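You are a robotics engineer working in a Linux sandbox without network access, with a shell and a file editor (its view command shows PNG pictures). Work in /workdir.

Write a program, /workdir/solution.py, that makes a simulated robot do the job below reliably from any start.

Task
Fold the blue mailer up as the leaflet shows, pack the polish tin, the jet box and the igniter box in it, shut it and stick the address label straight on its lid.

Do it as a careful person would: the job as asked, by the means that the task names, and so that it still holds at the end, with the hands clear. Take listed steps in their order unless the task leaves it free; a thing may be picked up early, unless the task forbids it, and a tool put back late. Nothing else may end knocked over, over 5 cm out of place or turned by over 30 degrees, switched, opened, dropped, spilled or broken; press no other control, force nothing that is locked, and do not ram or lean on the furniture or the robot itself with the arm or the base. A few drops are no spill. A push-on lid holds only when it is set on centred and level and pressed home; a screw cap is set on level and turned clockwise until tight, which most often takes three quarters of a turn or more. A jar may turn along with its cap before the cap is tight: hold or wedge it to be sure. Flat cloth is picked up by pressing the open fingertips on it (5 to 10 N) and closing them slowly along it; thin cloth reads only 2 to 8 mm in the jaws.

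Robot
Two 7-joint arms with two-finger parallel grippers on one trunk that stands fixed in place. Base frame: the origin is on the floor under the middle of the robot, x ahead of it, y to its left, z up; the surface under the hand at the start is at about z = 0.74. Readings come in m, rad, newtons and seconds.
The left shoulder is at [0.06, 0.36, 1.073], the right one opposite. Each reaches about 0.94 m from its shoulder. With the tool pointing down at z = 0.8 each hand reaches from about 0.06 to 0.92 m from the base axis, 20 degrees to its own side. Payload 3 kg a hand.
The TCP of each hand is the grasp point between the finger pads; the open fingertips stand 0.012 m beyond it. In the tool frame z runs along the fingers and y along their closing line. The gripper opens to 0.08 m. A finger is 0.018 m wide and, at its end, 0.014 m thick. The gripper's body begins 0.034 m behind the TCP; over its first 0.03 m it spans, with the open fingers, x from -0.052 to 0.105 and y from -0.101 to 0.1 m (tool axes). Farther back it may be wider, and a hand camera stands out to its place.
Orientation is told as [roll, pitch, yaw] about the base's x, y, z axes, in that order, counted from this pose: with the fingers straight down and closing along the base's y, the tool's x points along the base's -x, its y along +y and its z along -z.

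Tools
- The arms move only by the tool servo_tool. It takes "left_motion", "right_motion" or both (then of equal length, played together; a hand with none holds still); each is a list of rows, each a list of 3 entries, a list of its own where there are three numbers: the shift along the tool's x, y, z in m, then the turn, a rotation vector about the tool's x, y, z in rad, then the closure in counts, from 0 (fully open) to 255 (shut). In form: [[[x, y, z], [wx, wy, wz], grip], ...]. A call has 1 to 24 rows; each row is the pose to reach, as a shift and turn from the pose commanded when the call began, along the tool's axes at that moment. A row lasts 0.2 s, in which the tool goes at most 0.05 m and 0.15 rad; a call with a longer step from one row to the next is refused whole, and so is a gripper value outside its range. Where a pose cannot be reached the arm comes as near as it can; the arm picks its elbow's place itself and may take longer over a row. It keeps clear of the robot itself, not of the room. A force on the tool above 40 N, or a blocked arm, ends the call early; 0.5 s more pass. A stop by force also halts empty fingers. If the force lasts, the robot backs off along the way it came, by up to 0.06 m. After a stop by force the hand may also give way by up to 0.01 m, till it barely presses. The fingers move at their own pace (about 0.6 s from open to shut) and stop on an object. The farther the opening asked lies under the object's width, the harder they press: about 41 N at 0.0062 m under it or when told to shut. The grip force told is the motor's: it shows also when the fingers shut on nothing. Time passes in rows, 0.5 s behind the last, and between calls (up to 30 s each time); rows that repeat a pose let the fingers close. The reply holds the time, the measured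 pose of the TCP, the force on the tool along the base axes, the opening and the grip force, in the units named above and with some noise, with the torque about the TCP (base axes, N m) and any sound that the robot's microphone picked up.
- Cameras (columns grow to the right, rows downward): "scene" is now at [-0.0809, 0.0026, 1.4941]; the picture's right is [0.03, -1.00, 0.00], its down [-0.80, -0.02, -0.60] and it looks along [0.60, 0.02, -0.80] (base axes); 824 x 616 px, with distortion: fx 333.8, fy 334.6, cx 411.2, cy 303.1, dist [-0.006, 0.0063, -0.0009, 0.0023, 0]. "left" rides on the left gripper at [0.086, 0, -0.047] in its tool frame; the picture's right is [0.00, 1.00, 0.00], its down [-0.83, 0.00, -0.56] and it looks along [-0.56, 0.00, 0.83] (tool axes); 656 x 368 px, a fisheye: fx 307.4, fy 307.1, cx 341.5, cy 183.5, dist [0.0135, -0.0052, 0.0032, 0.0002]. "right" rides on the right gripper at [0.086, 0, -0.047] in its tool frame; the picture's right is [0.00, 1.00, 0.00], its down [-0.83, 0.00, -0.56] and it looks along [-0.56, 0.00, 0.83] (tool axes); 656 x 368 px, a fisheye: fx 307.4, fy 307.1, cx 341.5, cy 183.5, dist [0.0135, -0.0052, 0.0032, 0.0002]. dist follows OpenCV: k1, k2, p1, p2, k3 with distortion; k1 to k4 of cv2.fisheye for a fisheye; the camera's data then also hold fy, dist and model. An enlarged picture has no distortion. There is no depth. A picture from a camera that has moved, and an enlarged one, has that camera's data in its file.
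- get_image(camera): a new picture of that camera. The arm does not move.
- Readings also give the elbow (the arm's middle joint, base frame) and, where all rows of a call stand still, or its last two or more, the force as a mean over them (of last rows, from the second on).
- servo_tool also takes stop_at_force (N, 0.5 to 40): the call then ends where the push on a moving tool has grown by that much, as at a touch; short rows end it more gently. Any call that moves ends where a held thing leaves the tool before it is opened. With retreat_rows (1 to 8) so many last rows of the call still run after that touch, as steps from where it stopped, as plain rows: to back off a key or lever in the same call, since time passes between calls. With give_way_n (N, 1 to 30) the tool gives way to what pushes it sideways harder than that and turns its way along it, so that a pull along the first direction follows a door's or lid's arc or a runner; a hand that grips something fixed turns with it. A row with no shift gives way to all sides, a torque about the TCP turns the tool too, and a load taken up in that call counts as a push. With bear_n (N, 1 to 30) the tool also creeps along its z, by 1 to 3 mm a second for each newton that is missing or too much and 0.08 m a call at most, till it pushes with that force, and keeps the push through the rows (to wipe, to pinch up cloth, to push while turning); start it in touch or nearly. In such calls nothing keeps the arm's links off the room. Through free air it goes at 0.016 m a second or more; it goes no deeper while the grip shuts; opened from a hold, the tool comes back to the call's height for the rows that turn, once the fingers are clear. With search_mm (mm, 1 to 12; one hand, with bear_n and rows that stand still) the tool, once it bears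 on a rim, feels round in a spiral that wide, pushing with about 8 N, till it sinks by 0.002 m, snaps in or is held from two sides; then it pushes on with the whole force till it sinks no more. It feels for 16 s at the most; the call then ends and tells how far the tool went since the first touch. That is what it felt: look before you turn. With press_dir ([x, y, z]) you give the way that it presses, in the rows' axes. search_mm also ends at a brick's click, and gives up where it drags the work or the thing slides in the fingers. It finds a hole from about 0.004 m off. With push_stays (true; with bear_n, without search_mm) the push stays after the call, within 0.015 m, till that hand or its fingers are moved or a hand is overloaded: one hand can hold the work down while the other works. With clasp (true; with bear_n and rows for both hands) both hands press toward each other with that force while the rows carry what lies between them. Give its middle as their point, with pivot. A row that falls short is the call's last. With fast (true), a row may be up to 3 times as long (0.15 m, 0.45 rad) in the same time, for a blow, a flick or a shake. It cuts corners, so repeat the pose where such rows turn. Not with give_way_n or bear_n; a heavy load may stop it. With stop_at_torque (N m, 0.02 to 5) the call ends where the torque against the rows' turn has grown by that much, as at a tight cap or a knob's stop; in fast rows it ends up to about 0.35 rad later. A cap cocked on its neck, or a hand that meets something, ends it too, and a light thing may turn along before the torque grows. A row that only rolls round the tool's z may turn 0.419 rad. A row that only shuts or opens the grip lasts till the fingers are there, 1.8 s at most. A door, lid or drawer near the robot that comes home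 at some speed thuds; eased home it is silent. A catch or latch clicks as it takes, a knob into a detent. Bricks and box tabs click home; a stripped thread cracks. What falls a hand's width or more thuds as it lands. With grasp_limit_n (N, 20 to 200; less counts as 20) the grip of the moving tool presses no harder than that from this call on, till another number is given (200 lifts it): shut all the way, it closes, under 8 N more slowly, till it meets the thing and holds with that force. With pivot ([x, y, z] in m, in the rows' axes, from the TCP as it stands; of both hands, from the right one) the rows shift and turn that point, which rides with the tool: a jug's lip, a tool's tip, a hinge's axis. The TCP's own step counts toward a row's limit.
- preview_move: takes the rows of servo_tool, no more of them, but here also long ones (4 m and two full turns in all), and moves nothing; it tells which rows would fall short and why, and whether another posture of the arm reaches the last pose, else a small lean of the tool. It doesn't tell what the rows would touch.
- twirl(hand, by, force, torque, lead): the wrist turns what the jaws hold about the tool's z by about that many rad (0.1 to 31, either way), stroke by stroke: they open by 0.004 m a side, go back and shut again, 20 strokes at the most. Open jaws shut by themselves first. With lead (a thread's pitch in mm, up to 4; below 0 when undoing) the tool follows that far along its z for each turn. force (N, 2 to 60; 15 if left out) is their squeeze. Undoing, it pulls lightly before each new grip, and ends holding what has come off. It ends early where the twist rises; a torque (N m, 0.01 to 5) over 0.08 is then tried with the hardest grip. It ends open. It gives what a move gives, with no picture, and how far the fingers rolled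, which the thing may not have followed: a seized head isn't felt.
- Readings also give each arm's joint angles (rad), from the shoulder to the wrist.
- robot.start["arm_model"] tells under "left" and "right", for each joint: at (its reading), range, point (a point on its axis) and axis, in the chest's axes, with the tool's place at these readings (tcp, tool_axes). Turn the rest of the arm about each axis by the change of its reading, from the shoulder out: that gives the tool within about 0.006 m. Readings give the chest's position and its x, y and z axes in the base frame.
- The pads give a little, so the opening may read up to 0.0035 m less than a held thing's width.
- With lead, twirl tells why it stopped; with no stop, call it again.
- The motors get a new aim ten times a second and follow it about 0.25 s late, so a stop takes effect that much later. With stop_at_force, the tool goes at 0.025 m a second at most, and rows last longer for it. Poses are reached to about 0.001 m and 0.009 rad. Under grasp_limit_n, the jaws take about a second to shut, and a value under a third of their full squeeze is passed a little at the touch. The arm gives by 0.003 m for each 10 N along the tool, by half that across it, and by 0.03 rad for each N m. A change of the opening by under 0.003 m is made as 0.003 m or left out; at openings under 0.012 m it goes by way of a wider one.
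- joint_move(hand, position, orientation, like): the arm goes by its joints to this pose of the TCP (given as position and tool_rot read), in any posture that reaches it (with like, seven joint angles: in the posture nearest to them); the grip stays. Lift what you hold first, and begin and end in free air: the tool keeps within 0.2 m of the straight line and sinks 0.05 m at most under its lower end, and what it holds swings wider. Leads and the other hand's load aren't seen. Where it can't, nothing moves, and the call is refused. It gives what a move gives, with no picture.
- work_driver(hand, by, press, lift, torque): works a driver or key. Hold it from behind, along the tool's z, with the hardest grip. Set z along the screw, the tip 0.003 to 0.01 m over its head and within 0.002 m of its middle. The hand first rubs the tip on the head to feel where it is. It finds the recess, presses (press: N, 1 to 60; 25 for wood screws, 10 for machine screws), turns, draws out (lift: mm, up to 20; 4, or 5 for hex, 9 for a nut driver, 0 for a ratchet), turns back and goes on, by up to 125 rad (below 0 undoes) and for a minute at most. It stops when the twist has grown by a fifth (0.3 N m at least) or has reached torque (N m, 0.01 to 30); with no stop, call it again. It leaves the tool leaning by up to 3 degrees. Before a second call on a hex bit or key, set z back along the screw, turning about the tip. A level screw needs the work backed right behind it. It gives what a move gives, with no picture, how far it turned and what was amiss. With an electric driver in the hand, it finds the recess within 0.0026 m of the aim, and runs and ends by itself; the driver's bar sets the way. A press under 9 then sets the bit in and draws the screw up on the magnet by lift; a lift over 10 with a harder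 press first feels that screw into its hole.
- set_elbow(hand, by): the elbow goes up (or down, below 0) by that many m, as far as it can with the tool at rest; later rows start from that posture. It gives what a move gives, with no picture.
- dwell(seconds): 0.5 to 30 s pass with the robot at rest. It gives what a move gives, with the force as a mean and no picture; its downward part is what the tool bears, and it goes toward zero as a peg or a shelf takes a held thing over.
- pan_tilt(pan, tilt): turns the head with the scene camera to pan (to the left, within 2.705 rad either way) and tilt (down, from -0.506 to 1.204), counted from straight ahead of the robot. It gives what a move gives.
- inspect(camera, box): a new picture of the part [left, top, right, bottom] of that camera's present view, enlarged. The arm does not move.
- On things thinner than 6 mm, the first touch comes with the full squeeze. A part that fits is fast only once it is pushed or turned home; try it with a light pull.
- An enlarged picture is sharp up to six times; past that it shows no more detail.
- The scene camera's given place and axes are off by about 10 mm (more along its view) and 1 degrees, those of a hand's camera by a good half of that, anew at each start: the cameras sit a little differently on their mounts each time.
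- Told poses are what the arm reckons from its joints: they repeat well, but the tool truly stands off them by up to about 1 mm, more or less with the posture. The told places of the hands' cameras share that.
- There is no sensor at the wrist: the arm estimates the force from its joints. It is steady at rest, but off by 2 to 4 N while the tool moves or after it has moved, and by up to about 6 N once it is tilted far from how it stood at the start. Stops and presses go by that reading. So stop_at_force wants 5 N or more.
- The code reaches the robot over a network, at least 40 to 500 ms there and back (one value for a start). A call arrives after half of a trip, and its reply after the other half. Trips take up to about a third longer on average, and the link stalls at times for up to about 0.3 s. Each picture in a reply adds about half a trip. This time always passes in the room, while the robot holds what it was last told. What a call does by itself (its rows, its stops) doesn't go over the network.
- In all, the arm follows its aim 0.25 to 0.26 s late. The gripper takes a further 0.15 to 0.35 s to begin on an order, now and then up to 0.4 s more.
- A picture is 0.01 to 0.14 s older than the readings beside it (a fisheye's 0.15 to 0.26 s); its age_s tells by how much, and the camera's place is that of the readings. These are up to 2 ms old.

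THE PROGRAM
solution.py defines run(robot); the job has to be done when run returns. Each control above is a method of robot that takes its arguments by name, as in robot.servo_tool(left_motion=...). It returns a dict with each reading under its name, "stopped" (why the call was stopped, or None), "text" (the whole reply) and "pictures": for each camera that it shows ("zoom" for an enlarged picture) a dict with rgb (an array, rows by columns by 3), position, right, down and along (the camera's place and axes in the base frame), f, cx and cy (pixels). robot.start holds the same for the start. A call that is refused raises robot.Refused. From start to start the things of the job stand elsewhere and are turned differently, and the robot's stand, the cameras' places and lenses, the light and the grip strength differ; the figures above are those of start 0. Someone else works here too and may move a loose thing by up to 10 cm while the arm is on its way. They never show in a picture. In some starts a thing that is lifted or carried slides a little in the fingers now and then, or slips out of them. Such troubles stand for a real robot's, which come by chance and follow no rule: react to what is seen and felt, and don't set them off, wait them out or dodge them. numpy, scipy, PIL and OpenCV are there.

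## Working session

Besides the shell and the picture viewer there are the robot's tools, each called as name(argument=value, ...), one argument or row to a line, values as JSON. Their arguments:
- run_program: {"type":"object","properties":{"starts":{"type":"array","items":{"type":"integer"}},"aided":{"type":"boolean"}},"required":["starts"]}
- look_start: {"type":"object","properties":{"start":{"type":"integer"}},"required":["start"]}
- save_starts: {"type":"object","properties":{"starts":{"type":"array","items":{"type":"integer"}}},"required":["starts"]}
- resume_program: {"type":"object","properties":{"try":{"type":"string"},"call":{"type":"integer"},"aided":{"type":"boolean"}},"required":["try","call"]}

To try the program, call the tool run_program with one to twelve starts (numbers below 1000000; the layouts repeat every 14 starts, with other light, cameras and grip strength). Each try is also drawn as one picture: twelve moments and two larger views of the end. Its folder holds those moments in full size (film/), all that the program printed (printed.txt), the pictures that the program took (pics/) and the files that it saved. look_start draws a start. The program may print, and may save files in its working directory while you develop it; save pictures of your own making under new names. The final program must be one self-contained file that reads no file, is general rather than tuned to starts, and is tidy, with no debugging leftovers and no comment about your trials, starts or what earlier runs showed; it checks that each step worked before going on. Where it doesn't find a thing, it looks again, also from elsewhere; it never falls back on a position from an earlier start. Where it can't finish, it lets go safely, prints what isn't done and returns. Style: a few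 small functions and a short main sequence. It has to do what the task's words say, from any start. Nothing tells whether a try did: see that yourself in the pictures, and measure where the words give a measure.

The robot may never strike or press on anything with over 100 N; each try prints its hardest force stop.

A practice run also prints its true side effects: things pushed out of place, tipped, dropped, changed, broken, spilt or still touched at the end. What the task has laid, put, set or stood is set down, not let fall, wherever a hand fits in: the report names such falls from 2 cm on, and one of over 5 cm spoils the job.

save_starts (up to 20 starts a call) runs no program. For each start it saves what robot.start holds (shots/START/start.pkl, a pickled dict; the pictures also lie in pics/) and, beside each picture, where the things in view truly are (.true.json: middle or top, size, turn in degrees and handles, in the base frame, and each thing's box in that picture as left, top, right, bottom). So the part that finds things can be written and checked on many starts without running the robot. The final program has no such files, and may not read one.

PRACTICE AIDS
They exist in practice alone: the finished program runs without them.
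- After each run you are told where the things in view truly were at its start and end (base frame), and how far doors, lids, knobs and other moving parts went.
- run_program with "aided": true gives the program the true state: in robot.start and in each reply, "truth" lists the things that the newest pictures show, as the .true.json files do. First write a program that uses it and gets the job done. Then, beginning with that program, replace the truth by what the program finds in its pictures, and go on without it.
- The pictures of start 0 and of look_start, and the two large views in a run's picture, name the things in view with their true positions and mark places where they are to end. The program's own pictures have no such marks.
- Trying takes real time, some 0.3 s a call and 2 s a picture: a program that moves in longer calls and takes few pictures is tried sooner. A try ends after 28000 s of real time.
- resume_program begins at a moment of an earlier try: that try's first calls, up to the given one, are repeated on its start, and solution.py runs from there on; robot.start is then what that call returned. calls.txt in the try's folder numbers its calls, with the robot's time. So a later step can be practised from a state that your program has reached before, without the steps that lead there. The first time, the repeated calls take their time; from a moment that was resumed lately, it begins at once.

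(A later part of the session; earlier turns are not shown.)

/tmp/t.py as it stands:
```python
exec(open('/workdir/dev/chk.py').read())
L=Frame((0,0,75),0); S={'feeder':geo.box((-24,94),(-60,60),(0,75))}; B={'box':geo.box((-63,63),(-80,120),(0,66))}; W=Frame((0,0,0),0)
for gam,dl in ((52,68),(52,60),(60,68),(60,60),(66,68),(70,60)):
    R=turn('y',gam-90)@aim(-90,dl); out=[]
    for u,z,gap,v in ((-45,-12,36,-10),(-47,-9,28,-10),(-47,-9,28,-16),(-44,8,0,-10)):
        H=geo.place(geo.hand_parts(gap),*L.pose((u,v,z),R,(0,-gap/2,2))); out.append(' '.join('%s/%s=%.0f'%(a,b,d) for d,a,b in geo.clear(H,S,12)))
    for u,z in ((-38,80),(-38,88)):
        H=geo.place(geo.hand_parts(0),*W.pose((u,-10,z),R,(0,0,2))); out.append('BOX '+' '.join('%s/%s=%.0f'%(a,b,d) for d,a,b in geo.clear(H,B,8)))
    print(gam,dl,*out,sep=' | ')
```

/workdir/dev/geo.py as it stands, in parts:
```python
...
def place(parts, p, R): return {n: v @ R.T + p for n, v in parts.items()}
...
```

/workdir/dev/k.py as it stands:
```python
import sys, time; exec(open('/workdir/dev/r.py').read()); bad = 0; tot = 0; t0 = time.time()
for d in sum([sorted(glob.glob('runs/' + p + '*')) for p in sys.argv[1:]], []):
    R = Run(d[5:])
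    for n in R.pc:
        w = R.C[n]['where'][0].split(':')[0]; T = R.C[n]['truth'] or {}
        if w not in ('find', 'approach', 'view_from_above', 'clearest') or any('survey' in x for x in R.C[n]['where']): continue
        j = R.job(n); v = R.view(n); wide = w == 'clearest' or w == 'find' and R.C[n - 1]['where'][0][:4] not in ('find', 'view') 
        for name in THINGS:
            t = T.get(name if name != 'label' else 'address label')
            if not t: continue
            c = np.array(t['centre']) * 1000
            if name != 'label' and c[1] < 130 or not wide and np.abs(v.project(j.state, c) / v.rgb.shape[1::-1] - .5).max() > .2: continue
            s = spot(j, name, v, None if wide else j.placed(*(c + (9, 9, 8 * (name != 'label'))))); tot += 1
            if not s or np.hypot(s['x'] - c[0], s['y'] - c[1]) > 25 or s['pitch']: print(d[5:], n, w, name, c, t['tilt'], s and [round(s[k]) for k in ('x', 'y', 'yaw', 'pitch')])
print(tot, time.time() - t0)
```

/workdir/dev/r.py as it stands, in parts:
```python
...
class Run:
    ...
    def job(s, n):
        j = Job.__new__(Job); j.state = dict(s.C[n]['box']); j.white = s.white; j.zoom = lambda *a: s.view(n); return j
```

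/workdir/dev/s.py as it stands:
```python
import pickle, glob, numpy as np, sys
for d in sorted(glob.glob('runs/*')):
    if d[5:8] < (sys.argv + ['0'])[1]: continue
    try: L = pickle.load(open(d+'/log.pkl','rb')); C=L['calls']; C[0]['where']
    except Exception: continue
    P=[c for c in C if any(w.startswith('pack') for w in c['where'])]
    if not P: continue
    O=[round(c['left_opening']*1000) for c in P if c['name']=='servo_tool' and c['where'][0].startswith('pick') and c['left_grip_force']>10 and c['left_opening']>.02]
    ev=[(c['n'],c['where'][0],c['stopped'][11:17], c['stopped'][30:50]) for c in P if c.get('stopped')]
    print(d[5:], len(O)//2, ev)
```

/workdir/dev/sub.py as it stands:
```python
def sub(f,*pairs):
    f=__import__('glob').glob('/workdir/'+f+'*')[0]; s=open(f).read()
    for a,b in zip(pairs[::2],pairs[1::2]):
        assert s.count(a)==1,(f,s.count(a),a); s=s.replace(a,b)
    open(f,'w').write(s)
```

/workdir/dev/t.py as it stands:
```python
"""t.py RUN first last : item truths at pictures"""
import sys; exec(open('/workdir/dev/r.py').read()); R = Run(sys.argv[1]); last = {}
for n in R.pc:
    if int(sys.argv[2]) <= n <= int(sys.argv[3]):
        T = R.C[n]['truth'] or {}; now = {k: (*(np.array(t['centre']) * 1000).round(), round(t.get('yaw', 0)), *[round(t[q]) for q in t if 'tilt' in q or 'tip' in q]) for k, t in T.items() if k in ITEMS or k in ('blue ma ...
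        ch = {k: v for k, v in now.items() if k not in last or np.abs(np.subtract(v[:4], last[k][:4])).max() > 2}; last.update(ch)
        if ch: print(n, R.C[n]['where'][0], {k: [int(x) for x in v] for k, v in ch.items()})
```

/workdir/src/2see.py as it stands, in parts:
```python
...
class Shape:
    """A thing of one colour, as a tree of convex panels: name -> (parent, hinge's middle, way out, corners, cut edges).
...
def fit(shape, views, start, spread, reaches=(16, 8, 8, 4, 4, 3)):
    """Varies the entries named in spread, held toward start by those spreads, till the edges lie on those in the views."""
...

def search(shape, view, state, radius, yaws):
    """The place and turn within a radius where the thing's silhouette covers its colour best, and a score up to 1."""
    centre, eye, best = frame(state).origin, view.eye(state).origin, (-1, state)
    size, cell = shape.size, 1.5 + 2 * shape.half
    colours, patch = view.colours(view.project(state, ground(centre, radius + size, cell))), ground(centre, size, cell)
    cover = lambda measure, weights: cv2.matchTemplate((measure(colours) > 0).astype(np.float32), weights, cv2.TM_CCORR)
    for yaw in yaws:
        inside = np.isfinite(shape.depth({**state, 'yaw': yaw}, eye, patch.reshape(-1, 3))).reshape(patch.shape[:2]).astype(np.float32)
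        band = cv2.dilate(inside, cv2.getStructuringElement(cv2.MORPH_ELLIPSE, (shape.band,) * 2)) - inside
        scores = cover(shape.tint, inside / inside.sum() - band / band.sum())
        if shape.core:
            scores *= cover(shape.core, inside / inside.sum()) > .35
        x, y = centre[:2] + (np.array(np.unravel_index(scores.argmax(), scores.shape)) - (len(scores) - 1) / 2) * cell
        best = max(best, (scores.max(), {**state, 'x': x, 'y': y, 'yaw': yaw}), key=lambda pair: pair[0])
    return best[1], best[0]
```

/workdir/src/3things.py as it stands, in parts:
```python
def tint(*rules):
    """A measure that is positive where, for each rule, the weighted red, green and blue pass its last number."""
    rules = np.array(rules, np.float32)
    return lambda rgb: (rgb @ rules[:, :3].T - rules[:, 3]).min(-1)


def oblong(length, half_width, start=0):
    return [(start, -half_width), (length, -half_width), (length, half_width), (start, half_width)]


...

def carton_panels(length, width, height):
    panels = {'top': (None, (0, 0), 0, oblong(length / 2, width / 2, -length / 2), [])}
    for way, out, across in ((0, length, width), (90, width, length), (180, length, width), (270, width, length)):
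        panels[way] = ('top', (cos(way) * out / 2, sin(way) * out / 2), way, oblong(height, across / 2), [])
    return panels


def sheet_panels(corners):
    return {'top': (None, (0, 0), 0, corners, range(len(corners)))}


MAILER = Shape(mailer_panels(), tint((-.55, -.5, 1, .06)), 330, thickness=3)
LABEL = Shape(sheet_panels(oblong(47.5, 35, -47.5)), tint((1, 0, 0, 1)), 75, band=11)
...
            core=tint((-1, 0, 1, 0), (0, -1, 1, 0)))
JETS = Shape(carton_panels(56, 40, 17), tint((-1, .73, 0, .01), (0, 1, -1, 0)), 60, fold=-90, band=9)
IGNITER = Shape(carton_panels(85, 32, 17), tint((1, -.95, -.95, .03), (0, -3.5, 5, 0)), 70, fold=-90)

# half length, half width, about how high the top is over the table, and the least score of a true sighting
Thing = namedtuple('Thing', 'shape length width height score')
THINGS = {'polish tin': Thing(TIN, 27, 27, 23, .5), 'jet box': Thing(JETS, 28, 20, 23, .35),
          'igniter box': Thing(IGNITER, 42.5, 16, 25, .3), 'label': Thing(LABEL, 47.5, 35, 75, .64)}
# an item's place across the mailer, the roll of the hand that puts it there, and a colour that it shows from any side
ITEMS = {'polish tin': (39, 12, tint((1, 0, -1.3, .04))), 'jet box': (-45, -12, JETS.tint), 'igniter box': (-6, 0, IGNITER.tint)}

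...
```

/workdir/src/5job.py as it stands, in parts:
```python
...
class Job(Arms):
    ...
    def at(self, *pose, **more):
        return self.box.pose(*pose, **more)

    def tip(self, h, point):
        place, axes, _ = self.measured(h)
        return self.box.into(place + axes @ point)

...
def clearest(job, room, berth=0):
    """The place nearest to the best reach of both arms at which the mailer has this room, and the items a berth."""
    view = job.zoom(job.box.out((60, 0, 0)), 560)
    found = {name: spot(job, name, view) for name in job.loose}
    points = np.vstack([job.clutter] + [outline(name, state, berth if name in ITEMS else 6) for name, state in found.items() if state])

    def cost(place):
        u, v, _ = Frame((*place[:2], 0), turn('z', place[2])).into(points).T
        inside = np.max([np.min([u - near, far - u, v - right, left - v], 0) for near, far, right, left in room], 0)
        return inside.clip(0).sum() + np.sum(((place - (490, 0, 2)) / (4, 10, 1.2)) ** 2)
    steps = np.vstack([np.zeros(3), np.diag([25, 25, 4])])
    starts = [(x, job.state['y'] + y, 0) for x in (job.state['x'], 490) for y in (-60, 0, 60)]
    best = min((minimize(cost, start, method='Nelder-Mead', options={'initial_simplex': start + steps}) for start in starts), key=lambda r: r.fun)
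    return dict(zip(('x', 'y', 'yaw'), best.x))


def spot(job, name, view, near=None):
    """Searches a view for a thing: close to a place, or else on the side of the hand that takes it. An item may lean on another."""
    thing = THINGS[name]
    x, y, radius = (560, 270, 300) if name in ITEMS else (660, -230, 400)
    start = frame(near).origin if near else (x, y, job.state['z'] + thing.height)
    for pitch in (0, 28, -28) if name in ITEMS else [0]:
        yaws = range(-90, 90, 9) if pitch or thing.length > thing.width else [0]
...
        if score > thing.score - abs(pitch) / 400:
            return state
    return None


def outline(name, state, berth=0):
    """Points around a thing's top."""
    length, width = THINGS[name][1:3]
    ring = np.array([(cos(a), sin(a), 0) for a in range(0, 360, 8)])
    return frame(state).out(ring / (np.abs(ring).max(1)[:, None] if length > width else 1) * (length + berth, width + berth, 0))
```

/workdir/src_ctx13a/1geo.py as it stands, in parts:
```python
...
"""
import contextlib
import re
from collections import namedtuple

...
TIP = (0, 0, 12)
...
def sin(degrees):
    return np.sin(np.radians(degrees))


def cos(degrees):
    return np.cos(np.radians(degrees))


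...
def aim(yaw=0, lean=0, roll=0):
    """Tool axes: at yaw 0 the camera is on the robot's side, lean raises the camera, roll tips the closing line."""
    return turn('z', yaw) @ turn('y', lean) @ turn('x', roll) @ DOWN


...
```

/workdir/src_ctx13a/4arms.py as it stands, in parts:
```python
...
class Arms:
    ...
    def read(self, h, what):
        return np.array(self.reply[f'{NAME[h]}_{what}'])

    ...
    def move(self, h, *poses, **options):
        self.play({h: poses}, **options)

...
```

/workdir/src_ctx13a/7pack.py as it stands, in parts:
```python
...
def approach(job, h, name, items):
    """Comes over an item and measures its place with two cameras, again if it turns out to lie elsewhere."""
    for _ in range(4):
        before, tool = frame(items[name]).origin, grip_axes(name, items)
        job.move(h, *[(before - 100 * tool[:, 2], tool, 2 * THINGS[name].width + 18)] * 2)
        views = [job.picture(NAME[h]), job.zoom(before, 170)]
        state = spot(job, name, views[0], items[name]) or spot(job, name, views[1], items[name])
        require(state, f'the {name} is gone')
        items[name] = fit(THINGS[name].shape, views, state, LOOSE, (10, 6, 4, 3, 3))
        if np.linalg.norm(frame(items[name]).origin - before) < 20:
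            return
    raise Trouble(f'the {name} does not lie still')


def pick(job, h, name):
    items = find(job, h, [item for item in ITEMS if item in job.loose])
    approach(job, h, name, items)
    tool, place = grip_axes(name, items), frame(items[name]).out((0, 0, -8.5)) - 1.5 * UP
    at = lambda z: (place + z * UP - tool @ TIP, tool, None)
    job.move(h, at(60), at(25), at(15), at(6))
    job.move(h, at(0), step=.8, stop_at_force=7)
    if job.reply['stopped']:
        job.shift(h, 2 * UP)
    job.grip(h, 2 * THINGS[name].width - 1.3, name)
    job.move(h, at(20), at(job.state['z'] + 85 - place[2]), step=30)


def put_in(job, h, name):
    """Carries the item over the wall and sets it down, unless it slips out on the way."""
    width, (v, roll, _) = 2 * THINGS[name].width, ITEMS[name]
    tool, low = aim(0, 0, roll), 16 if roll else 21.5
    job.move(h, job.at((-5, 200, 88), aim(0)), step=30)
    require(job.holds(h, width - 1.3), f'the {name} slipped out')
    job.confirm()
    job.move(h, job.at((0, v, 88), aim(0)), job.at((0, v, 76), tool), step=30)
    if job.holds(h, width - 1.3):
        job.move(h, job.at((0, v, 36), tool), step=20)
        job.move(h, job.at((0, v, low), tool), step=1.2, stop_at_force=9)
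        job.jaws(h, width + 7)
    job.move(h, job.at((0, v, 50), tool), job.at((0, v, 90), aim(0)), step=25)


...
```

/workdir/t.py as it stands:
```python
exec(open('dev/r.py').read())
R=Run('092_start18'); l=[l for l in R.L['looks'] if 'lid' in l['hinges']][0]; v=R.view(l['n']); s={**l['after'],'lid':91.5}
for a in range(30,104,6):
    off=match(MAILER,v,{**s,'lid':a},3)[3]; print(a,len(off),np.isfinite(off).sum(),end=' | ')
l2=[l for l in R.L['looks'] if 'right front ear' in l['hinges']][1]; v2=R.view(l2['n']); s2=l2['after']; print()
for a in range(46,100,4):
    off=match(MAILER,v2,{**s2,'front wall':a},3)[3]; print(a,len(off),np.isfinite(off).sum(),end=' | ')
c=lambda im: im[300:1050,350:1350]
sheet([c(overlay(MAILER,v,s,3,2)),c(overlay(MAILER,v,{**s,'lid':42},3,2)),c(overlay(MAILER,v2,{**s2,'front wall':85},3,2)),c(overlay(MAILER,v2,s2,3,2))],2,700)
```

resume_program(
  try="115_start29",
  call=215,
  aided=true,
)

```text
start 29: the program ran to its end; ended at 593 s after 121 calls; force stops 0; side effects: kit polish was dropped, not set down; polish tin was let fall 6 cm into its place; picture: runs/117_start29/film.png
truly, at the start (base frame, m): blue mailer middle [0.515, -0.117, 0.741], turned -92.0 degrees; polish tin middle [0.501, 0.329, 0.757], turned -176.0 degrees; blue mailer inside top [0.519, -0.117, 0.743], turned -92.0 degrees; jet box middle [0.485, 0.219, 0.757], turned 97.0 degrees; igniter box middle [0.568, 0.267, 0.757], turned -100.0 degrees; address label middle [0.614, -0.428, 0.815], turned -126.0 degrees; spares board middle [0.576, 0.266, 0.744], turned -96.0 degrees; blue mailer left inner wall middle [0.521, 0.082, 0.741], turned to 0.0 degrees (shut 90.0, open 0.0); blue mailer left wall top middle [0.52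, 0.048, 0.741], turned to 0.0 degrees (shut 90.0, open 0.0); blue mailer left outer wall middle [0.519, 0.013, 0.741], turned to 0.0 degrees (shut 90.0, open 0.0); blue mailer right back ear middle [0.603, -0.242, 0.741], turned to 0.0 degrees (shut 90.0, open 0.0); blue mailer back wall middle [0.608, -0.12, 0.741], turned to -0.0 degrees (shut 90.0, open 0.0); blue mailer right outer wall middle [0.511, -0.247, 0.741], turned to 0.0 degrees (shut 90.0, open 0.0); blue mailer left back ear middle [0.61, 0.003, 0.741], turned to 0.0 degrees (shut 90.0, open 0.0); blue mailer left front ear middle [0.427, 0.008, 0.741], turned to -0.0 degrees (shut 90.0, open 0.0); blue mailer right wall top middle [0.51, -0.282, 0.741], turned to 0.0 degrees (shut 90.0, open 0.0)
truly, at the end (base frame, m): blue mailer middle [0.492, 0.001, 0.741], turned -88.0 degrees; polish tin middle [0.487, 0.268, 0.766], turned 152.0 degrees; blue mailer inside top [0.496, 0.001, 0.743], turned -88.0 degrees; jet box middle [0.486, 0.218, 0.757], turned 95.0 degrees; igniter box middle [0.568, 0.267, 0.757], turned -100.0 degrees; address label middle [0.614, -0.428, 0.815], turned -126.0 degrees; label feeder middle [0.643, -0.449, 0.777], turned -126.0 degrees; blue mailer left lid wing middle [0.549, 0.114, 0.865], turned to 0.1 degrees (shut 90.0, open 0.0); blue mailer right lid wing middle [0.557, -0.107, 0.865], turned to 0.4 degrees (shut 90.0, open 0.0); spares board middle [0.576, 0.266, 0.744], turned -96.0 degrees; blue mailer left wall top middle [0.488, 0.096, 0.805], turned to 87.8 degrees (shut 90.0, open 0.0); blue mailer right wall top middle [0.495, -0.094, 0.805], turned to 88.4 degrees (shut 90.0, open 0.0); blue mailer left outer wall middle [0.488, 0.1, 0.773], turned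 to 89.6 degrees (shut 90.0, open 0.0); blue mailer right outer wall middle [0.495, -0.097, 0.773], turned to 89.6 degrees (shut 90.0, open 0.0); blue mailer tuck flap middle [0.553, 0.004, 0.952], turned to -0.5 degrees (shut 90.0, open 0.0); blue mailer left inner wall middle [0.488, 0.093, 0.774], turned to 91.6 degrees (shut 90.0, open 0.0)
truly, parts that move: blue mailer left inner wall turns from 90 (shut) to 0 (open) degrees: 0 at the start, 0 to 91.6 on the way, 91.6 at the end; blue mailer left wall top turns from 90 (shut) to 0 (open) degrees: 0 at the start, 0 to 87.8 on the way, 87.8 at the end; blue mailer left outer wall turns from 90 (shut) to 0 (open) degrees: 0 at the start, 0 to 89.6 on the way, 89.6 at the end; blue mailer right back ear turns from 90 (shut) to 0 (open) degrees: 0 at the start, 0 to 89.5 on the way, 89.5 at the end; blue mailer back wall turns from 90 (shut) to 0 (open) degrees: -0 at the start, -0 to 89.8 on the way, 89.8 at the end; blue mailer right outer wall turns from 90 (shut) to 0 (open) degrees: 0 at the start, 0 to 89.6 on the way, 89.6 at the end; blue mailer left back ear turns from 90 (shut) to 0 (open) degrees: 0 at the start, 0 to 0 on the way, 0 at the end; blue mailer left front ear turns from 90 (shut) to 0 (open) degrees: -0 at the start, -0 to 89.5 on the way, 89.5 at the end
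 #11@215
  DROP polish tin 180 (array([  4., 266.,  26.]), 'yaw', 152.0, 'tilt', 159) (493 2 2) ;Trouble: the polish tin is not in the mailer
  ;Trouble: the polish tin is gone
  ;Trouble: the polish tin does not lie still
  ;Trouble: the polish tin is not in sight
  ;Trouble: the polish tin is not in sight
Not done: pack the polish tin, pack the jet box, pack the igniter box, set the mailer clear of the label feeder, fold the left wing in, shut the lid, stick the label on
```

```bash
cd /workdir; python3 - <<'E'
exec(open('/workdir/dev/r.py').read()); R = Run('117_start29')
print([(n, R.C[n]['where'][0]) for n in R.pc][7:30])
g = lambda n: cv2.resize(cv2.imread(R.files[R.pc.index(n)]), (600, 440))
f = [n for n in R.pc if R.C[n]['where'][0].startswith('find') and n > 240]; a = [n for n in R.pc if R.C[n]['where'][0].startswith('approach') and n > 240]
cv2.imwrite('a.png', np.hstack([g(f[0]), g(f[1]), g(a[0])]))
E
```

```text
[(231, 'put_in:1246'), (235, 'put_in:1246'), (238, 'pack:939'), (241, 'look:461'), (251, 'look:461'), (252, 'clearest:529'), (253, 'find:867'), (255, 'view_from_above:491'), (256, 'find:870'), (257, 'find:870'), (259, 'approach:897'), (260, 'approach:897'), (270, 'look:461'), (271, 'clearest:529'), (272, 'find:867'), (274, 'view_from_above:491'), (276, 'view_from_above:491'), (278, 'view_from_above:491'), (279, 'find:870'), (280, 'find:870'), (282, 'approach:897'), (283, 'approach:897'), (285, 'approach:897')]
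```

View /workdir/a.png

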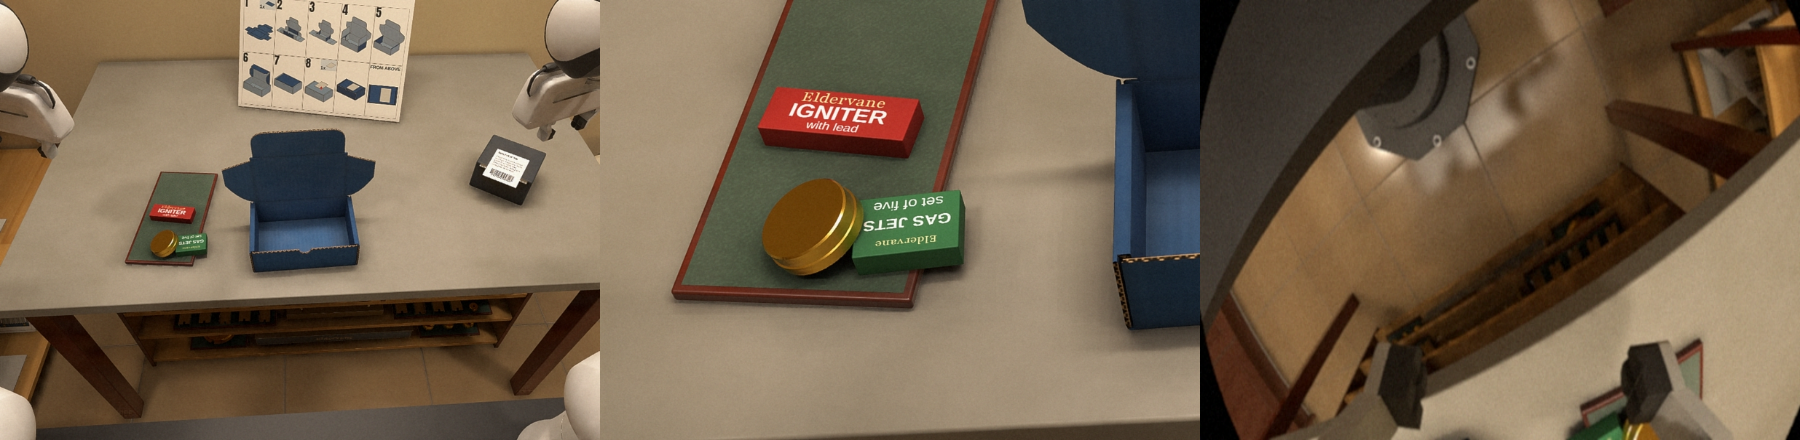

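```bash
cd /workdir && python3 - <<'E'
exec(open('dev/sub.py').read())
sub('src/7', "    job.move(h, at(20), at(job.state['z'] + 85 - place[2]), step=30)\n", "    job.move(h, at(max(job.state['z'] + 45 - place[2], 20)), step=15)\n",
'''    """Carries the item over the wall and sets it down, unless it slips out on the way."""''', '''    """Carries the item low to the mailer, lifts it over the wall and sets it down, unless it slips out on the way."""''',
"    job.move(h, job.at((-5, 200, 88), aim(0)), step=30)\n", "    job.move(h, job.at((-5, 200, 45), aim(0)), step=30)\n",
"    job.move(h, job.at((0, v, 88), aim(0)), job.at((0, v, 76), tool), step=30)\n",
"    job.move(h, *[job.at(place, aim(0)) for place in ((-3, 165, 50), (0, 150, 86), (0, v, 86))], job.at((0, v, 76), tool), step=30)\n")
sub('dev/x4', "job.move(h, job.at((-5, 200, 88), aim(0)), step=30)", "job.move(h, job.at((-5, 200, 45), aim(0)), job.at((-3, 165, 50), aim(0)), job.at((0, 160, 86), aim(0)), job.at((0, 200, 86), aim(0)), step=30)", "(0, v, 88)", "(0, v, 86)")
E
python3 dev/dry2.py 2>&1 | tail -20 | cut -c1-220; dev/drop 115_start29:11 "{'polish tin': [135, 120, 105], 'jet box': [135, 120, 105], 'igniter box': [135, 120, 105]}" 17
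```

```text
fold_front_ear:737 r joint 0.11 j4 in 8,5,12,1,4,11,2
pack:937>put_in:923 l body/LLW 1  in 3,9
stick_label:1085>peel_label:1050 r joint 0.1 j4 in 12,4,3,5
overfold_front:720 l joint 0.22 j4 in 12,4,10
stick_label:1085>peel_label:1051 r joint 0.2 j5 in 4,12
stick_label:1085>peel_label:1052 r joint 0.24 j5 in 4
stick_label:1085>peel_label:1053 r joint 0.23 j5 in 4,12
fold_side:840>lift_side:789 r joint 0.2 j4 in 10,12,5
raise_front:605>hold_base:574 r joint 0.2 j4 in 8
raise_front:606 l joint 0.23 j4 in 8
raise_front:621>leave:589 r joint 0.24 j4 in 8
raise_front:622>check_hinge:597>park:416 l joint 0.24 j4 in 8
crease_back:647>hold_base:574 r joint 0.2 j4 in 8
crease_back:648>pinch_front:628 l joint 0.24 j4 in 8
crease_back:650 r joint 0.23 j4 in 8
fold_back_ear:705 arms 19 w/w in 8
fold_front_ear:743>check_hinge:597>park:416 r joint 0.24 j4 in 8
stick_label:1087>lay_label:1062 r joint 0.22 j4 in 12,8
stick_label:1085>peel_label:1054 r joint 0.19 j4 in 12
calls, rows (305, 2283)
resume 115_start29 call 215
```

resume_program(
  try="115_start29",
  call=215,
  aided=true,
)

```text
start 29: the program ran to its end; ended at 1448 s after 720 calls; force stops 1, the hardest at 40 N; side effects: none; picture: runs/118_start29/film.png
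truly, at the start (base frame, m): blue mailer middle [0.515, -0.117, 0.741], turned -92.0 degrees; polish tin middle [0.501, 0.329, 0.757], turned -176.0 degrees; blue mailer inside top [0.519, -0.117, 0.743], turned -92.0 degrees; jet box middle [0.485, 0.219, 0.757], turned 97.0 degrees; igniter box middle [0.568, 0.267, 0.757], turned -100.0 degrees; address label middle [0.614, -0.428, 0.815], turned -126.0 degrees; spares board middle [0.576, 0.266, 0.744], turned -96.0 degrees; blue mailer left inner wall middle [0.521, 0.082, 0.741], turned to 0.0 degrees (shut 90.0, open 0.0); blue mailer left wall top middle [0.52, 0.048, 0.741], turned to 0.0 degrees (shut 90.0, open 0.0); blue mailer left outer wall middle [0.519, 0.013, 0.741], turned to 0.0 degrees (shut 90.0, open 0.0); blue mailer right back ear middle [0.603, -0.242, 0.741], turned to 0.0 degrees (shut 90.0, open 0.0); blue mailer back wall middle [0.608, -0.12, 0.741], turned to -0.0 degrees (shut 90.0, open 0.0); blue mailer right outer wall middle [0.511, -0.247, 0.741], turned to 0.0 degrees (shut 90.0, open 0.0); blue mailer left back ear middle [0.61, 0.003, 0.741], turned to 0.0 degrees (shut 90.0, open 0.0); blue mailer left front ear middle [0.427, 0.008, 0.741], turned to -0.0 degrees (shut 90.0, open 0.0); blue mailer right wall top middle [0.51, -0.282, 0.741], turned to 0.0 degrees (shut 90.0, open 0.0)
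truly, at the end (base frame, m): blue mailer middle [0.497, -0.001, 0.741], turned -87.0 degrees; polish tin middle [0.495, 0.037, 0.751], turned -25.0 degrees; blue mailer inside top [0.501, -0.001, 0.743], turned -87.0 degrees; jet box middle [0.496, -0.048, 0.751], turned -178.0 degrees; igniter box middle [0.493, -0.007, 0.751], turned 3.0 degrees; address label middle [0.491, -0.022, 0.804], turned -86.0 degrees; label feeder middle [0.643, -0.449, 0.777], turned -126.0 degrees; spares board middle [0.577, 0.269, 0.744], turned -97.0 degrees; blue mailer right wall top middle [0.501, -0.096, 0.805], turned to 88.2 degrees (shut 90.0, open 0.0); blue mailer left wall top middle [0.492, 0.094, 0.805], turned to 86.3 degrees (shut 90.0, open 0.0); blue mailer right front ear middle [0.467, -0.098, 0.772], turned to 89.5 degrees (shut 90.0, open 0.0); blue mailer right outer wall middle [0.501, -0.1, 0.773], turned to 89.6 degrees (shut 90.0, open 0.0); blue mailer left outer wall middle [0.492, 0.097, 0.773], turned to 89.6 degrees (shut 90.0, open 0.0); blue mailer left front ear middle [0.458, 0.092, 0.772], turned to 89.5 degrees (shut 90.0, open 0.0); blue mailer right inner wall middle [0.501, -0.093, 0.774], turned to 91.1 degrees (shut 90.0, open 0.0); blue mailer left inner wall middle [0.492, 0.09, 0.774], turned to 93.1 degrees (shut 90.0, open 0.0)
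truly, parts that move: blue mailer left inner wall turns from 90 (shut) to 0 (open) degrees: 0 at the start, 0 to 93.1 on the way, 93.1 at the end; blue mailer left wall top turns from 90 (shut) to 0 (open) degrees: 0 at the start, 0 to 91.6 on the way, 86.3 at the end; blue mailer left outer wall turns from 90 (shut) to 0 (open) degrees: 0 at the start, 0 to 90.4 on the way, 89.6 at the end; blue mailer right back ear turns from 90 (shut) to 0 (open) degrees: 0 at the start, 0 to 89.5 on the way, 89.5 at the end; blue mailer back wall turns from 90 (shut) to 0 (open) degrees: -0 at the start, -0 to 91.2 on the way, 90.7 at the end; blue mailer right outer wall turns from 90 (shut) to 0 (open) degrees: 0 at the start, 0 to 89.6 on the way, 89.6 at the end; blue mailer left back ear turns from 90 (shut) to 0 (open) degrees: 0 at the start, 0 to 0 on the way, 0 at the end; blue mailer left front ear turns from 90 (shut) to 0 (open) degrees: -0 at the start, -0 to 90 on the way, 89.5 at the end
 #11@215
  DROP polish tin 135 (array([ -0., 145.,   8.]), 'yaw', -144.0, 'tilt', 0) (493 2 2) ;Trouble: the polish tin is not in the mailer
  ; (492 -80 2) ;
  DROP polish tin 120 (array([ -5., 130.,   8.]), 'yaw', -88.0, 'tilt', 0) (492 -85 3) ;Trouble: the polish tin is not in the mailer
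  ; (499 -179 1) ;
  DROP polish tin 105 (array([ -0., 140.,   8.]), 'yaw', -57.0, 'tilt', 0)  ;Trouble: the polish tin is not in the mailer
  ; (494 -16 3) ;  STOP 371 ['pick:911', 'pack:936'] row 4 (left hand): the force on th
Trouble: stopped in row 4 (left hand): the force on the tool passed its limit at 40 N (the readings are from after the stop); the commanded pose is now the measured one
  ; (494 -117 2) ;  ;
 #12@417 (494 -17 3) ;
  DROP jet box 135 (array([  2., 152.,   8.]), 'yaw', -178.0, 'tilt', 0)  ;Trouble: the jet box is not in the mailer
  ; (497 -91 3) ;
  DROP jet box 120 (array([ -3., 147.,   8.]), 'yaw', -177.0, 'tilt', 0)  ;Trouble: the jet box is not in the mailer
  ; (478 49 1) ;  STOP 532 ['pick:912', 'pack:936'] row 5 (left hand): the force on th
Trouble: the jet box is not in the jaws
 (476 73 1) ; (497 -38 2) ;
  DROP jet box 105 (array([  1., 119.,   8.]), 'yaw', -178.0, 'tilt', 0)  ;Trouble: the jet box is not in the mailer
  ; (501 -141 3) ;  ; #13@627 (494 -7 2) ;
  DROP igniter box 135 (array([  1., 165.,   8.]), 'yaw', 3.0, 'tilt', 0)  ;Trouble: the igniter box is not in the mailer
  ; (500 -61 0) ;
  DROP igniter box 120 (array([ -0., 153.,   8.]), 'yaw', 0.0, 'tilt', 0)  ;Trouble: the igniter box is not in the mailer
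  ; (493 -126 2) ;
  DROP igniter box 105 (array([ -1., 139.,   8.]), 'yaw', 1.0, 'tilt', 0)  ;Trouble: the igniter box is not in the mailer
  ; (495 17 3) ;  STOP 785 ['pick:912', 'pack:936'] row 4 (left hand): the force on th
Trouble: the igniter box is not in the jaws
 (493 38 3) ; (494 -68 4) ;  STOP 824 ['put_in:929', 'put_in:1241'] row 13 (left hand): the force on t
  ; #14@831 (494 -1 2) ; #15@844  LWT=90/86; #16@861  LWT=90/86; #17@888 label [  97. -432.   77.] -38.0 err [0.3 0.4 1.9] 0.6  LWT=90/86; label [ -7. -20.  67.] 1.3 err [0.3 0.6 3.5] -0.1The mailer is folded, packed, shut and labelled.
```

```bash
cd /workdir && python3 - <<'E'
exec(open('dev/sub.py').read())
sub('src/5', """    points = np.vstack([job.clutter] + [outline(name, state, berth if name in ITEMS else 6) for name, state in found.items() if state])
""", """    rings = [outline(name, state, by) for name, state in found.items() if state for by in ({0, berth} if name in ITEMS else {6})]
    points = np.vstack([job.clutter, *rings])
""")
sub('src/7', "    job.move(h, job.at((-5, 200, 45), aim(0)), step=30)\n", "    job.move(h, job.at((-5, job.tip(h, TIP)[1], 45), aim(0)), job.at((-5, 200, 45), aim(0)), step=30)\n")
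E
python3 dev/dry2.py 2>&1 | grep -v joint | cut -c1-220; dev/drop 115_start29:11 "{'polish tin': [85, 70, 55], 'jet box': [85, 70, 55], 'igniter box': [85, 70, 55]}" 16
```

```text
0 [424.0, 26.0, 5.0] [489, 23, 2] [482, 50, -3] [490, 0, 2] [490, 0, 2] [490, 0, 2] [490, 0, 2]
1 [515.0, -117.0, -2.0] [490, -53, 2] [490, 0, 2] [490, -17, 2] [490, -17, 2] [490, -10, 2] [490, 0, 2]
2 [477.0, -56.0, -4.0] [490, -29, 2] [490, 0, 2] [490, -1, 2] [490, -1, 2] [490, -1, 2] [490, 0, 2]
3 [466.0, -48.0, -1.0] [490, 0, 2] [484, 26, -2] [490, 0, 2] [490, 0, 2] [490, 0, 2] [490, 0, 2]
4 [522.0, 85.0, -10.0] [474, 63, 0] [480, 46, -1] [490, 0, 2] [490, 0, 2] [490, 0, 2] [489, 86, 4]
5 [423.0, 25.0, -6.0] [471, 48, -7] [475, 10, -6] [490, 0, 2] [490, 0, 2] [490, 0, 2] [490, 12, 2]
6 [565.0, 17.0, 1.0] [495, 0, 0] [497, -1, 1] [490, 0, 2] [490, 0, 2] [490, 0, 2] [490, 0, 2]
7 [442.0, 20.0, 0.0] [490, 9, 2] [482, 44, -3] [490, 0, 2] [490, 0, 2] [490, 0, 2] [490, 0, 2]
8 [366.0, -165.0, -1.0] [461, -100, -3] [490, -32, 2] [497, -28, 0] [490, -27, 2] [490, -27, 2] [490, 0, 2]
9 [528.0, 4.0, -3.0] [490, 0, 2] [490, 0, 2] [490, 0, 2] [490, 0, 2] [490, 0, 2] [490, 0, 2]
10 [418.0, 77.0, -1.0] [483, 68, 0] [474, 11, -6] [490, 0, 2] [490, 0, 2] [490, 0, 2] [490, 36, 2]
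11 [519.0, -56.0, 8.0] [490, -32, 1] [490, 0, 2] [490, -12, 2] [490, 0, 2] [490, 0, 2] [490, 0, 2]
12 [426.0, 80.0, 0.0] [468, 80, -8] [471, 52, -8] [490, 0, 2] [490, 0, 2] [490, 0, 2] [493, 39, 4]
13 [572.0, 24.0, -1.0] [502, 0, 0] [502, 0, 0] [494, 0, 1] [494, 0, 1] [494, 0, 1] [494, 0, 1]
fold_front_ear:741 l body/LBE 3  in all
fold_front_ear:742 l body/LBE 1  in all
fold_front_ear:741 r body/RBE 3  in all
fold_front_ear:742 r body/RBE 1  in all
fold_side:843>latch_wall:828 l body/LFE -4  in all
fold_side:843>latch_wall:828 r body/RFE -3  in all
pack:937>pick:913 l pad+/board 3  in 0,8
pack:938>put_in:930 l body/RWT 1  in all
pack:938>put_in:930 l body/RIW 3  in all
pack:938>put_in:930 l body/ROW 3  in all
fold_back_ear:706 arms 19 w/w in 8
calls, rows (305, 2298)
resume 115_start29 call 215
```

resume_program(
  try="115_start29",
  call=215,
  aided=true,
)

```text
start 29: the program ran to its end; ended at 835 s after 260 calls; force stops 0; side effects: kit polish was dropped, not set down; kit igniter was dropped, not set down; polish tin was let fall 8 cm into its place; jet box was let fall 5 cm into its place; igniter box was let fall 6 cm into its place; picture: runs/119_start29/film.png
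truly, at the start (base frame, m): blue mailer middle [0.515, -0.117, 0.741], turned -92.0 degrees; polish tin middle [0.501, 0.329, 0.757], turned -176.0 degrees; blue mailer inside top [0.519, -0.117, 0.743], turned -92.0 degrees; jet box middle [0.485, 0.219, 0.757], turned 97.0 degrees; igniter box middle [0.568, 0.267, 0.757], turned -100.0 degrees; address label middle [0.614, -0.428, 0.815], turned -126.0 degrees; spares board middle [0.576, 0.266, 0.744], turned -96.0 degrees; blue mailer left inner wall middle [0.521, 0.082, 0.741], turned to 0.0 degrees (shut 90.0, open 0.0); blue mailer left wall top middle [0.52, 0.048, 0.741], turned to 0.0 degrees (shut 90.0, open 0.0); blue mailer left outer wall middle [0.519, 0.013, 0.741], turned to 0.0 degrees (shut 90.0, open 0.0); blue mailer right back ear middle [0.603, -0.242, 0.741], turned to 0.0 degrees (shut 90.0, open 0.0); blue mailer back wall middle [0.608, -0.12, 0.741], turned to -0.0 degrees (shut 90.0, open 0.0); blue mailer right outer wall middle [0.511, -0.247, 0.741], turned to 0.0 degrees (shut 90.0, open 0.0); blue mailer left back ear middle [0.61, 0.003, 0.741], turned to 0.0 degrees (shut 90.0, open 0.0); blue mailer left front ear middle [0.427, 0.008, 0.741], turned to -0.0 degrees (shut 90.0, open 0.0); blue mailer right wall top middle [0.51, -0.282, 0.741], turned to 0.0 degrees (shut 90.0, open 0.0)
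truly, at the end (base frame, m): blue mailer middle [0.493, -0.001, 0.741], turned -89.0 degrees; polish tin middle [0.476, 0.01, 0.751], turned 96.0 degrees; blue mailer inside top [0.497, -0.001, 0.743], turned -89.0 degrees; jet box middle [0.491, 0.046, 0.762], turned 179.0 degrees; igniter box middle [0.492, 0.076, 0.759], turned 1.0 degrees; address label middle [0.614, -0.428, 0.815], turned -126.0 degrees; label feeder middle [0.643, -0.449, 0.777], turned -126.0 degrees; spares board middle [0.576, 0.266, 0.744], turned -96.0 degrees; blue mailer right wall top middle [0.495, -0.097, 0.805], turned to 88.2 degrees (shut 90.0, open 0.0); blue mailer left wall top middle [0.491, 0.094, 0.805], turned to 87.0 degrees (shut 90.0, open 0.0); blue mailer right outer wall middle [0.495, -0.1, 0.773], turned to 89.6 degrees (shut 90.0, open 0.0); blue mailer left outer wall middle [0.491, 0.097, 0.773], turned to 89.6 degrees (shut 90.0, open 0.0); blue mailer left front ear middle [0.457, 0.093, 0.772], turned to 89.5 degrees (shut 90.0, open 0.0); blue mailer right inner wall middle [0.495, -0.093, 0.774], turned to 91.1 degrees (shut 90.0, open 0.0); blue mailer left lid wing middle [0.492, 0.086, 0.779], turned to 89.1 degrees (shut 90.0, open 0.0); blue mailer left inner wall middle [0.491, 0.09, 0.774], turned to 92.4 degrees (shut 90.0, open 0.0)
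truly, parts that move: blue mailer left inner wall turns from 90 (shut) to 0 (open) degrees: 0 at the start, 0 to 92.4 on the way, 92.4 at the end; blue mailer left wall top turns from 90 (shut) to 0 (open) degrees: 0 at the start, 0 to 87.8 on the way, 87 at the end; blue mailer left outer wall turns from 90 (shut) to 0 (open) degrees: 0 at the start, 0 to 89.6 on the way, 89.6 at the end; blue mailer right back ear turns from 90 (shut) to 0 (open) degrees: 0 at the start, 0 to 89.5 on the way, 89.5 at the end; blue mailer back wall turns from 90 (shut) to 0 (open) degrees: -0 at the start, -0 to 91.2 on the way, 90.9 at the end; blue mailer right outer wall turns from 90 (shut) to 0 (open) degrees: 0 at the start, 0 to 89.6 on the way, 89.6 at the end; blue mailer left back ear turns from 90 (shut) to 0 (open) degrees: 0 at the start, 0 to 0 on the way, 0 at the end; blue mailer left front ear turns from 90 (shut) to 0 (open) degrees: -0 at the start, -0 to 89.5 on the way, 89.5 at the end
 #11@215
  DROP polish tin 85 (array([  2., 201.,  34.]), 'yaw', -147.0, 'tilt', 0) (493 1 2) ;Trouble: the polish tin is not in the mailer
  ;
  DROP polish tin 70 (array([-14.,  44.,  11.]), 'yaw', 99.0, 'tilt', 180)  ;
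 #12@277
  DROP jet box 85 (array([-1., 67., 22.]), 'yaw', 179.0, 'tilt', 143)  ; #13@302
  DROP igniter box 85 (array([  0., 126.,   8.]), 'yaw', 4.0, 'tilt', 180)  ;Trouble: the igniter box is not in the mailer
  ; (502 -89 0) ;
  DROP igniter box 70 (array([ -2., 120.,   8.]), 'yaw', 1.0, 'tilt', 0)  ;Trouble: the igniter box is not in the mailer
  ; (491 -187 2) ;
  DROP igniter box 55 (array([-0., 74., 47.]), 'yaw', 1.0, 'tilt', 55)  ; #14@418 (494 0 2) ; #15@431  ; #16@448  LW=97/89;The mailer is folded, packed, shut and labelled.
```

```bash
cd /workdir && grep -n "\.shape\b" src/5* src/7* | cut -c1-170; python3 - <<'E'
exec(open('dev/sub.py').read())
s = open('src/3things.py').read(); a = s.index('def carton_panels'); b = s.index('MAILER = ')
s = s[:a] + '''def sheet_panels(corners):
    return {'top': (None, (0, 0), 0, corners, range(len(corners)))}


def block_panels(corners, height):
    panels = {'top': (None, (0, 0), 0, corners, [])}
    for i, (a, b) in enumerate(zip(np.array(corners), np.roll(corners, -1, 0))):
        panels[i] = ('top', (a + b) / 2, np.degrees(np.arctan2(*(a + b)[::-1])), oblong(height, np.linalg.norm(b - a) / 2), [])
    return panels


def disc(radius, step):
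    return [(radius * cos(a), radius * sin(a)) for a in range(0, 360, step)]


''' + s[b:]
open('src/3things.py', 'w').write(s)
sub('src/3', """TIN = Shape(sheet_panels([(24 * cos(a), 24 * sin(a)) for a in range(0, 360, 15)]), lambda rgb: rgb[..., 2] - .85 * rgb[..., :2].min(-1), 40,
            core=tint((-1, 0, 1, 0), (0, -1, 1, 0)))
""", """TIN = Shape(sheet_panels(disc(24, 15)), lambda rgb: rgb[..., 2] - .85 * rgb[..., :2].min(-1), 40, core=tint((-1, 0, 1, 0), (0, -1, 1, 0)))
UPTURNED_TIN = Shape(block_panels(disc(27, 30), 17), tint((1, -1, 0, 0), (0, 1, -1.6, .02)), 50, fold=-90, band=9)
""", "carton_panels(56, 40, 17)", "block_panels(oblong(28, 20, -28), 17)", "carton_panels(85, 32, 17)", "block_panels(oblong(42.5, 16, -42.5), 17)",
"'shape length", "'shapes length", "Thing(TIN,", "Thing([TIN, UPTURNED_TIN],", "Thing(JETS,", "Thing([JETS],", "Thing(IGNITER,", "Thing([IGNITER],", "Thing(LABEL,", "Thing([LABEL],",
"(39, 12, tint((1, 0, -1.3, .04)))", "(39, 12, tint((1, 0, -1.3, .04)))")
sub('src/5', """    for pitch in (0, 28, -28) if name in ITEMS else [0]:
""", """    for shape, pitch in itertools.product(thing.shapes, (0, 28, -28) if name in ITEMS else [0]):
""", "search(thing.shape, view", "search(shape, view", """            return state
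    return None""", """            return {**state, 'shape': shape}
    return None""", "An item may lean on another.", "An item may lie aslant.")
sub('src/1', "import contextlib\n", "import contextlib\nimport itertools\n")
sub('src/7', "fit(THINGS[name].shape, views", "fit(state['shape'], views",
"""    job.move(h, *[job.at(place, aim(0)) for place in ((-3, 165, 50), (0, 150, 86), (0, v, 86))], job.at((0, v, 76), tool), step=30)
""", """    job.move(h, *[job.at(place, aim(0)) for place in ((-3, 165, 50), (0, 150, 86), (0, 42, 86), (0, 30, 56))], job.at((0, v, 50), tool), step=30)
""")
E
python3 dev/dry2.py 0 3 8 2>&1 | grep "pack" | cut -c1-220; python3 dev/k.py 117 119 115_start3[034] | grep -v label
```

```text
src/5job.py:33:        corners = np.clip(view.project(self.state, centre) + reach, 0, view.rgb.shape[1::-1])
src/5job.py:102:    card = np.isfinite(MAILER.depth(job.state, eye, points.reshape(-1, 3))).reshape(steep.shape)
src/5job.py:130:        state, score = search(thing.shape, view, {**job.placed(*start), 'pitch': pitch}, 130 if near else radius, yaws)
src/7pack.py:43:        items[name] = fit(THINGS[name].shape, views, state, LOOSE, (10, 6, 4, 3, 3))
  File "sol", line 942, in pack
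262 50.303335428237915
```

```bash
cd /workdir && python3 dev/dry2.py 0 2>&1 | tail -4; grep -n "spot\|fit" dev/dry2.py | cut -c1-260
```

```text
           ~~~~~~~~~~~~~~~~~~~~~~~~~~~~~~~~~~~~~~~~~~~~~~~~~~~~~~~^^
    raise self._value
KeyError: 'shape'
69:    cal = E['fit'](E['MAILER'], [v], st, {k: 10 if k[1] < 3 else 1 for k in E['MOUNTS']}, (20, 12, 8, 6, 4, 3, 2)); job.state = dict(cal)
77:    E['spot'] = lambda job, name, view, near=None: (true('address label', 0, 90) if name == 'label' else true(name, 8.5) if name not in f.gone else job.placed(*job.box.origin))
78:    E['search'] = lambda shape, view, state, *a: (true('address label', 0, 90) if shape is E['LABEL'] else state, 1); E['fit'] = lambda shape, views, state, *a: state; E['support'] = lambda *a: 1
```

```bash
cd /workdir && sed -i "77s/.*/    E['spot'] = lambda job, name, view, near=None: {**(true('address label', 0, 90) if name == 'label' else true(name, 8.5) if name not in f.gone else job.placed(*job.box.origin)), 'shape': 0}/" dev/dry2.py && python3 dev/dry2.py 0 3 8 2>&1 | grep "pack" | cut -c1-220; dev/drop 115_start29:11 "{'polish tin': [90, 80, 80]}" 13
```

```text
pack:942>pick:914>approach:902 l joint 0.16 j4 in all
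pack:942>pick:917 l joint 0.13 j4 in all
pack:942>pick:918 l joint 0.17 j4 in 8,0
pack:942>pick:918 l pad+/board 3  in 0,8
pack:942>pick:922 l joint 0.15 j4 in 8,0
pack:943>put_in:929 l joint 0.19 j4 in 0,8
pack:943>put_in:935 l body/RWT 1  in all
pack:943>put_in:935 l body/RIW 3  in all
pack:943>put_in:935 l body/ROW 3  in all
resume 115_start29 call 215
```

```bash
cd /workdir && ./build tries resume=117_start29:11 call=241 upto=13
```

```text
resume 117_start29 call 241
```

resume_program(
  try="117_start29",
  call=241,
  aided=true,
)

```text
start 29: the program ran to its end; ended at 585 s after 72 calls; force stops 0; side effects: none; picture: runs/120_start29/film.png
truly, at the start (base frame, m): blue mailer middle [0.515, -0.117, 0.741], turned -92.0 degrees; polish tin middle [0.501, 0.329, 0.757], turned -176.0 degrees; blue mailer inside top [0.519, -0.117, 0.743], turned -92.0 degrees; jet box middle [0.485, 0.219, 0.757], turned 97.0 degrees; igniter box middle [0.568, 0.267, 0.757], turned -100.0 degrees; address label middle [0.614, -0.428, 0.815], turned -126.0 degrees; spares board middle [0.576, 0.266, 0.744], turned -96.0 degrees; blue mailer left inner wall middle [0.521, 0.082, 0.741], turned to 0.0 degrees (shut 90.0, open 0.0); blue mailer left wall top middle [0.52, 0.048, 0.741], turned to 0.0 degrees (shut 90.0, open 0.0); blue mailer left outer wall middle [0.519, 0.013, 0.741], turned to 0.0 degrees (shut 90.0, open 0.0); blue mailer right back ear middle [0.603, -0.242, 0.741], turned to 0.0 degrees (shut 90.0, open 0.0); blue mailer back wall middle [0.608, -0.12, 0.741], turned to -0.0 degrees (shut 90.0, open 0.0); blue mailer right outer wall middle [0.511, -0.247, 0.741], turned to 0.0 degrees (shut 90.0, open 0.0);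 blue mailer left back ear middle [0.61, 0.003, 0.741], turned to 0.0 degrees (shut 90.0, open 0.0); blue mailer left front ear middle [0.427, 0.008, 0.741], turned to -0.0 degrees (shut 90.0, open 0.0); blue mailer right wall top middle [0.51, -0.282, 0.741], turned to 0.0 degrees (shut 90.0, open 0.0)
truly, at the end (base frame, m): blue mailer middle [0.492, 0.001, 0.741], turned -88.0 degrees; polish tin middle [0.485, 0.04, 0.751], turned -119.0 degrees; blue mailer inside top [0.496, 0.001, 0.743], turned -88.0 degrees; jet box middle [0.496, -0.044, 0.751], turned -178.0 degrees; igniter box middle [0.498, -0.003, 0.751], turned 2.0 degrees; address label middle [0.614, -0.428, 0.815], turned -126.0 degrees; label feeder middle [0.643, -0.449, 0.777], turned -126.0 degrees; blue mailer left lid wing middle [0.549, 0.114, 0.865], turned to 0.1 degrees (shut 90.0, open 0.0); blue mailer right lid wing middle [0.557, -0.107, 0.865], turned to 0.4 degrees (shut 90.0, open 0.0); spares board middle [0.576, 0.266, 0.744], turned -96.0 degrees; blue mailer left wall top middle [0.488, 0.096, 0.805], turned to 87.8 degrees (shut 90.0, open 0.0); blue mailer right wall top middle [0.495, -0.094, 0.805], turned to 88.4 degrees (shut 90.0, open 0.0); blue mailer left outer wall middle [0.488, 0.1, 0.773], turned to 89.6 degrees (shut 90.0, open 0.0); blue mailer left front ear middle [0.454, 0.095, 0.772], turned to 89.5 degrees (shut 90.0, open 0.0); blue mailer right outer wall middle [0.495, -0.097, 0.773], turned to 89.6 degrees (shut 90.0, open 0.0); blue mailer right front ear middle [0.461, -0.095, 0.772], turned to 89.5 degrees (shut 90.0, open 0.0)
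truly, parts that move: blue mailer left inner wall turns from 90 (shut) to 0 (open) degrees: 0 at the start, 0 to 91.6 on the way, 91.6 at the end; blue mailer left wall top turns from 90 (shut) to 0 (open) degrees: 0 at the start, 0 to 87.8 on the way, 87.8 at the end; blue mailer left outer wall turns from 90 (shut) to 0 (open) degrees: 0 at the start, 0 to 89.6 on the way, 89.6 at the end; blue mailer right back ear turns from 90 (shut) to 0 (open) degrees: 0 at the start, 0 to 89.5 on the way, 89.5 at the end; blue mailer back wall turns from 90 (shut) to 0 (open) degrees: -0 at the start, -0 to 89.8 on the way, 89.8 at the end; blue mailer right outer wall turns from 90 (shut) to 0 (open) degrees: 0 at the start, 0 to 89.6 on the way, 89.6 at the end; blue mailer left back ear turns from 90 (shut) to 0 (open) degrees: 0 at the start, 0 to 0 on the way, 0 at the end; blue mailer left front ear turns from 90 (shut) to 0 (open) degrees: -0 at the start, -0 to 89.5 on the way, 89.5 at the end
 #11@241 (493 2 2) ;
 #12@266  ; #13@290  ;The mailer is folded, packed, shut and labelled.
```

```bash
cd /workdir; ./build tries
```

```text
(no output)
```

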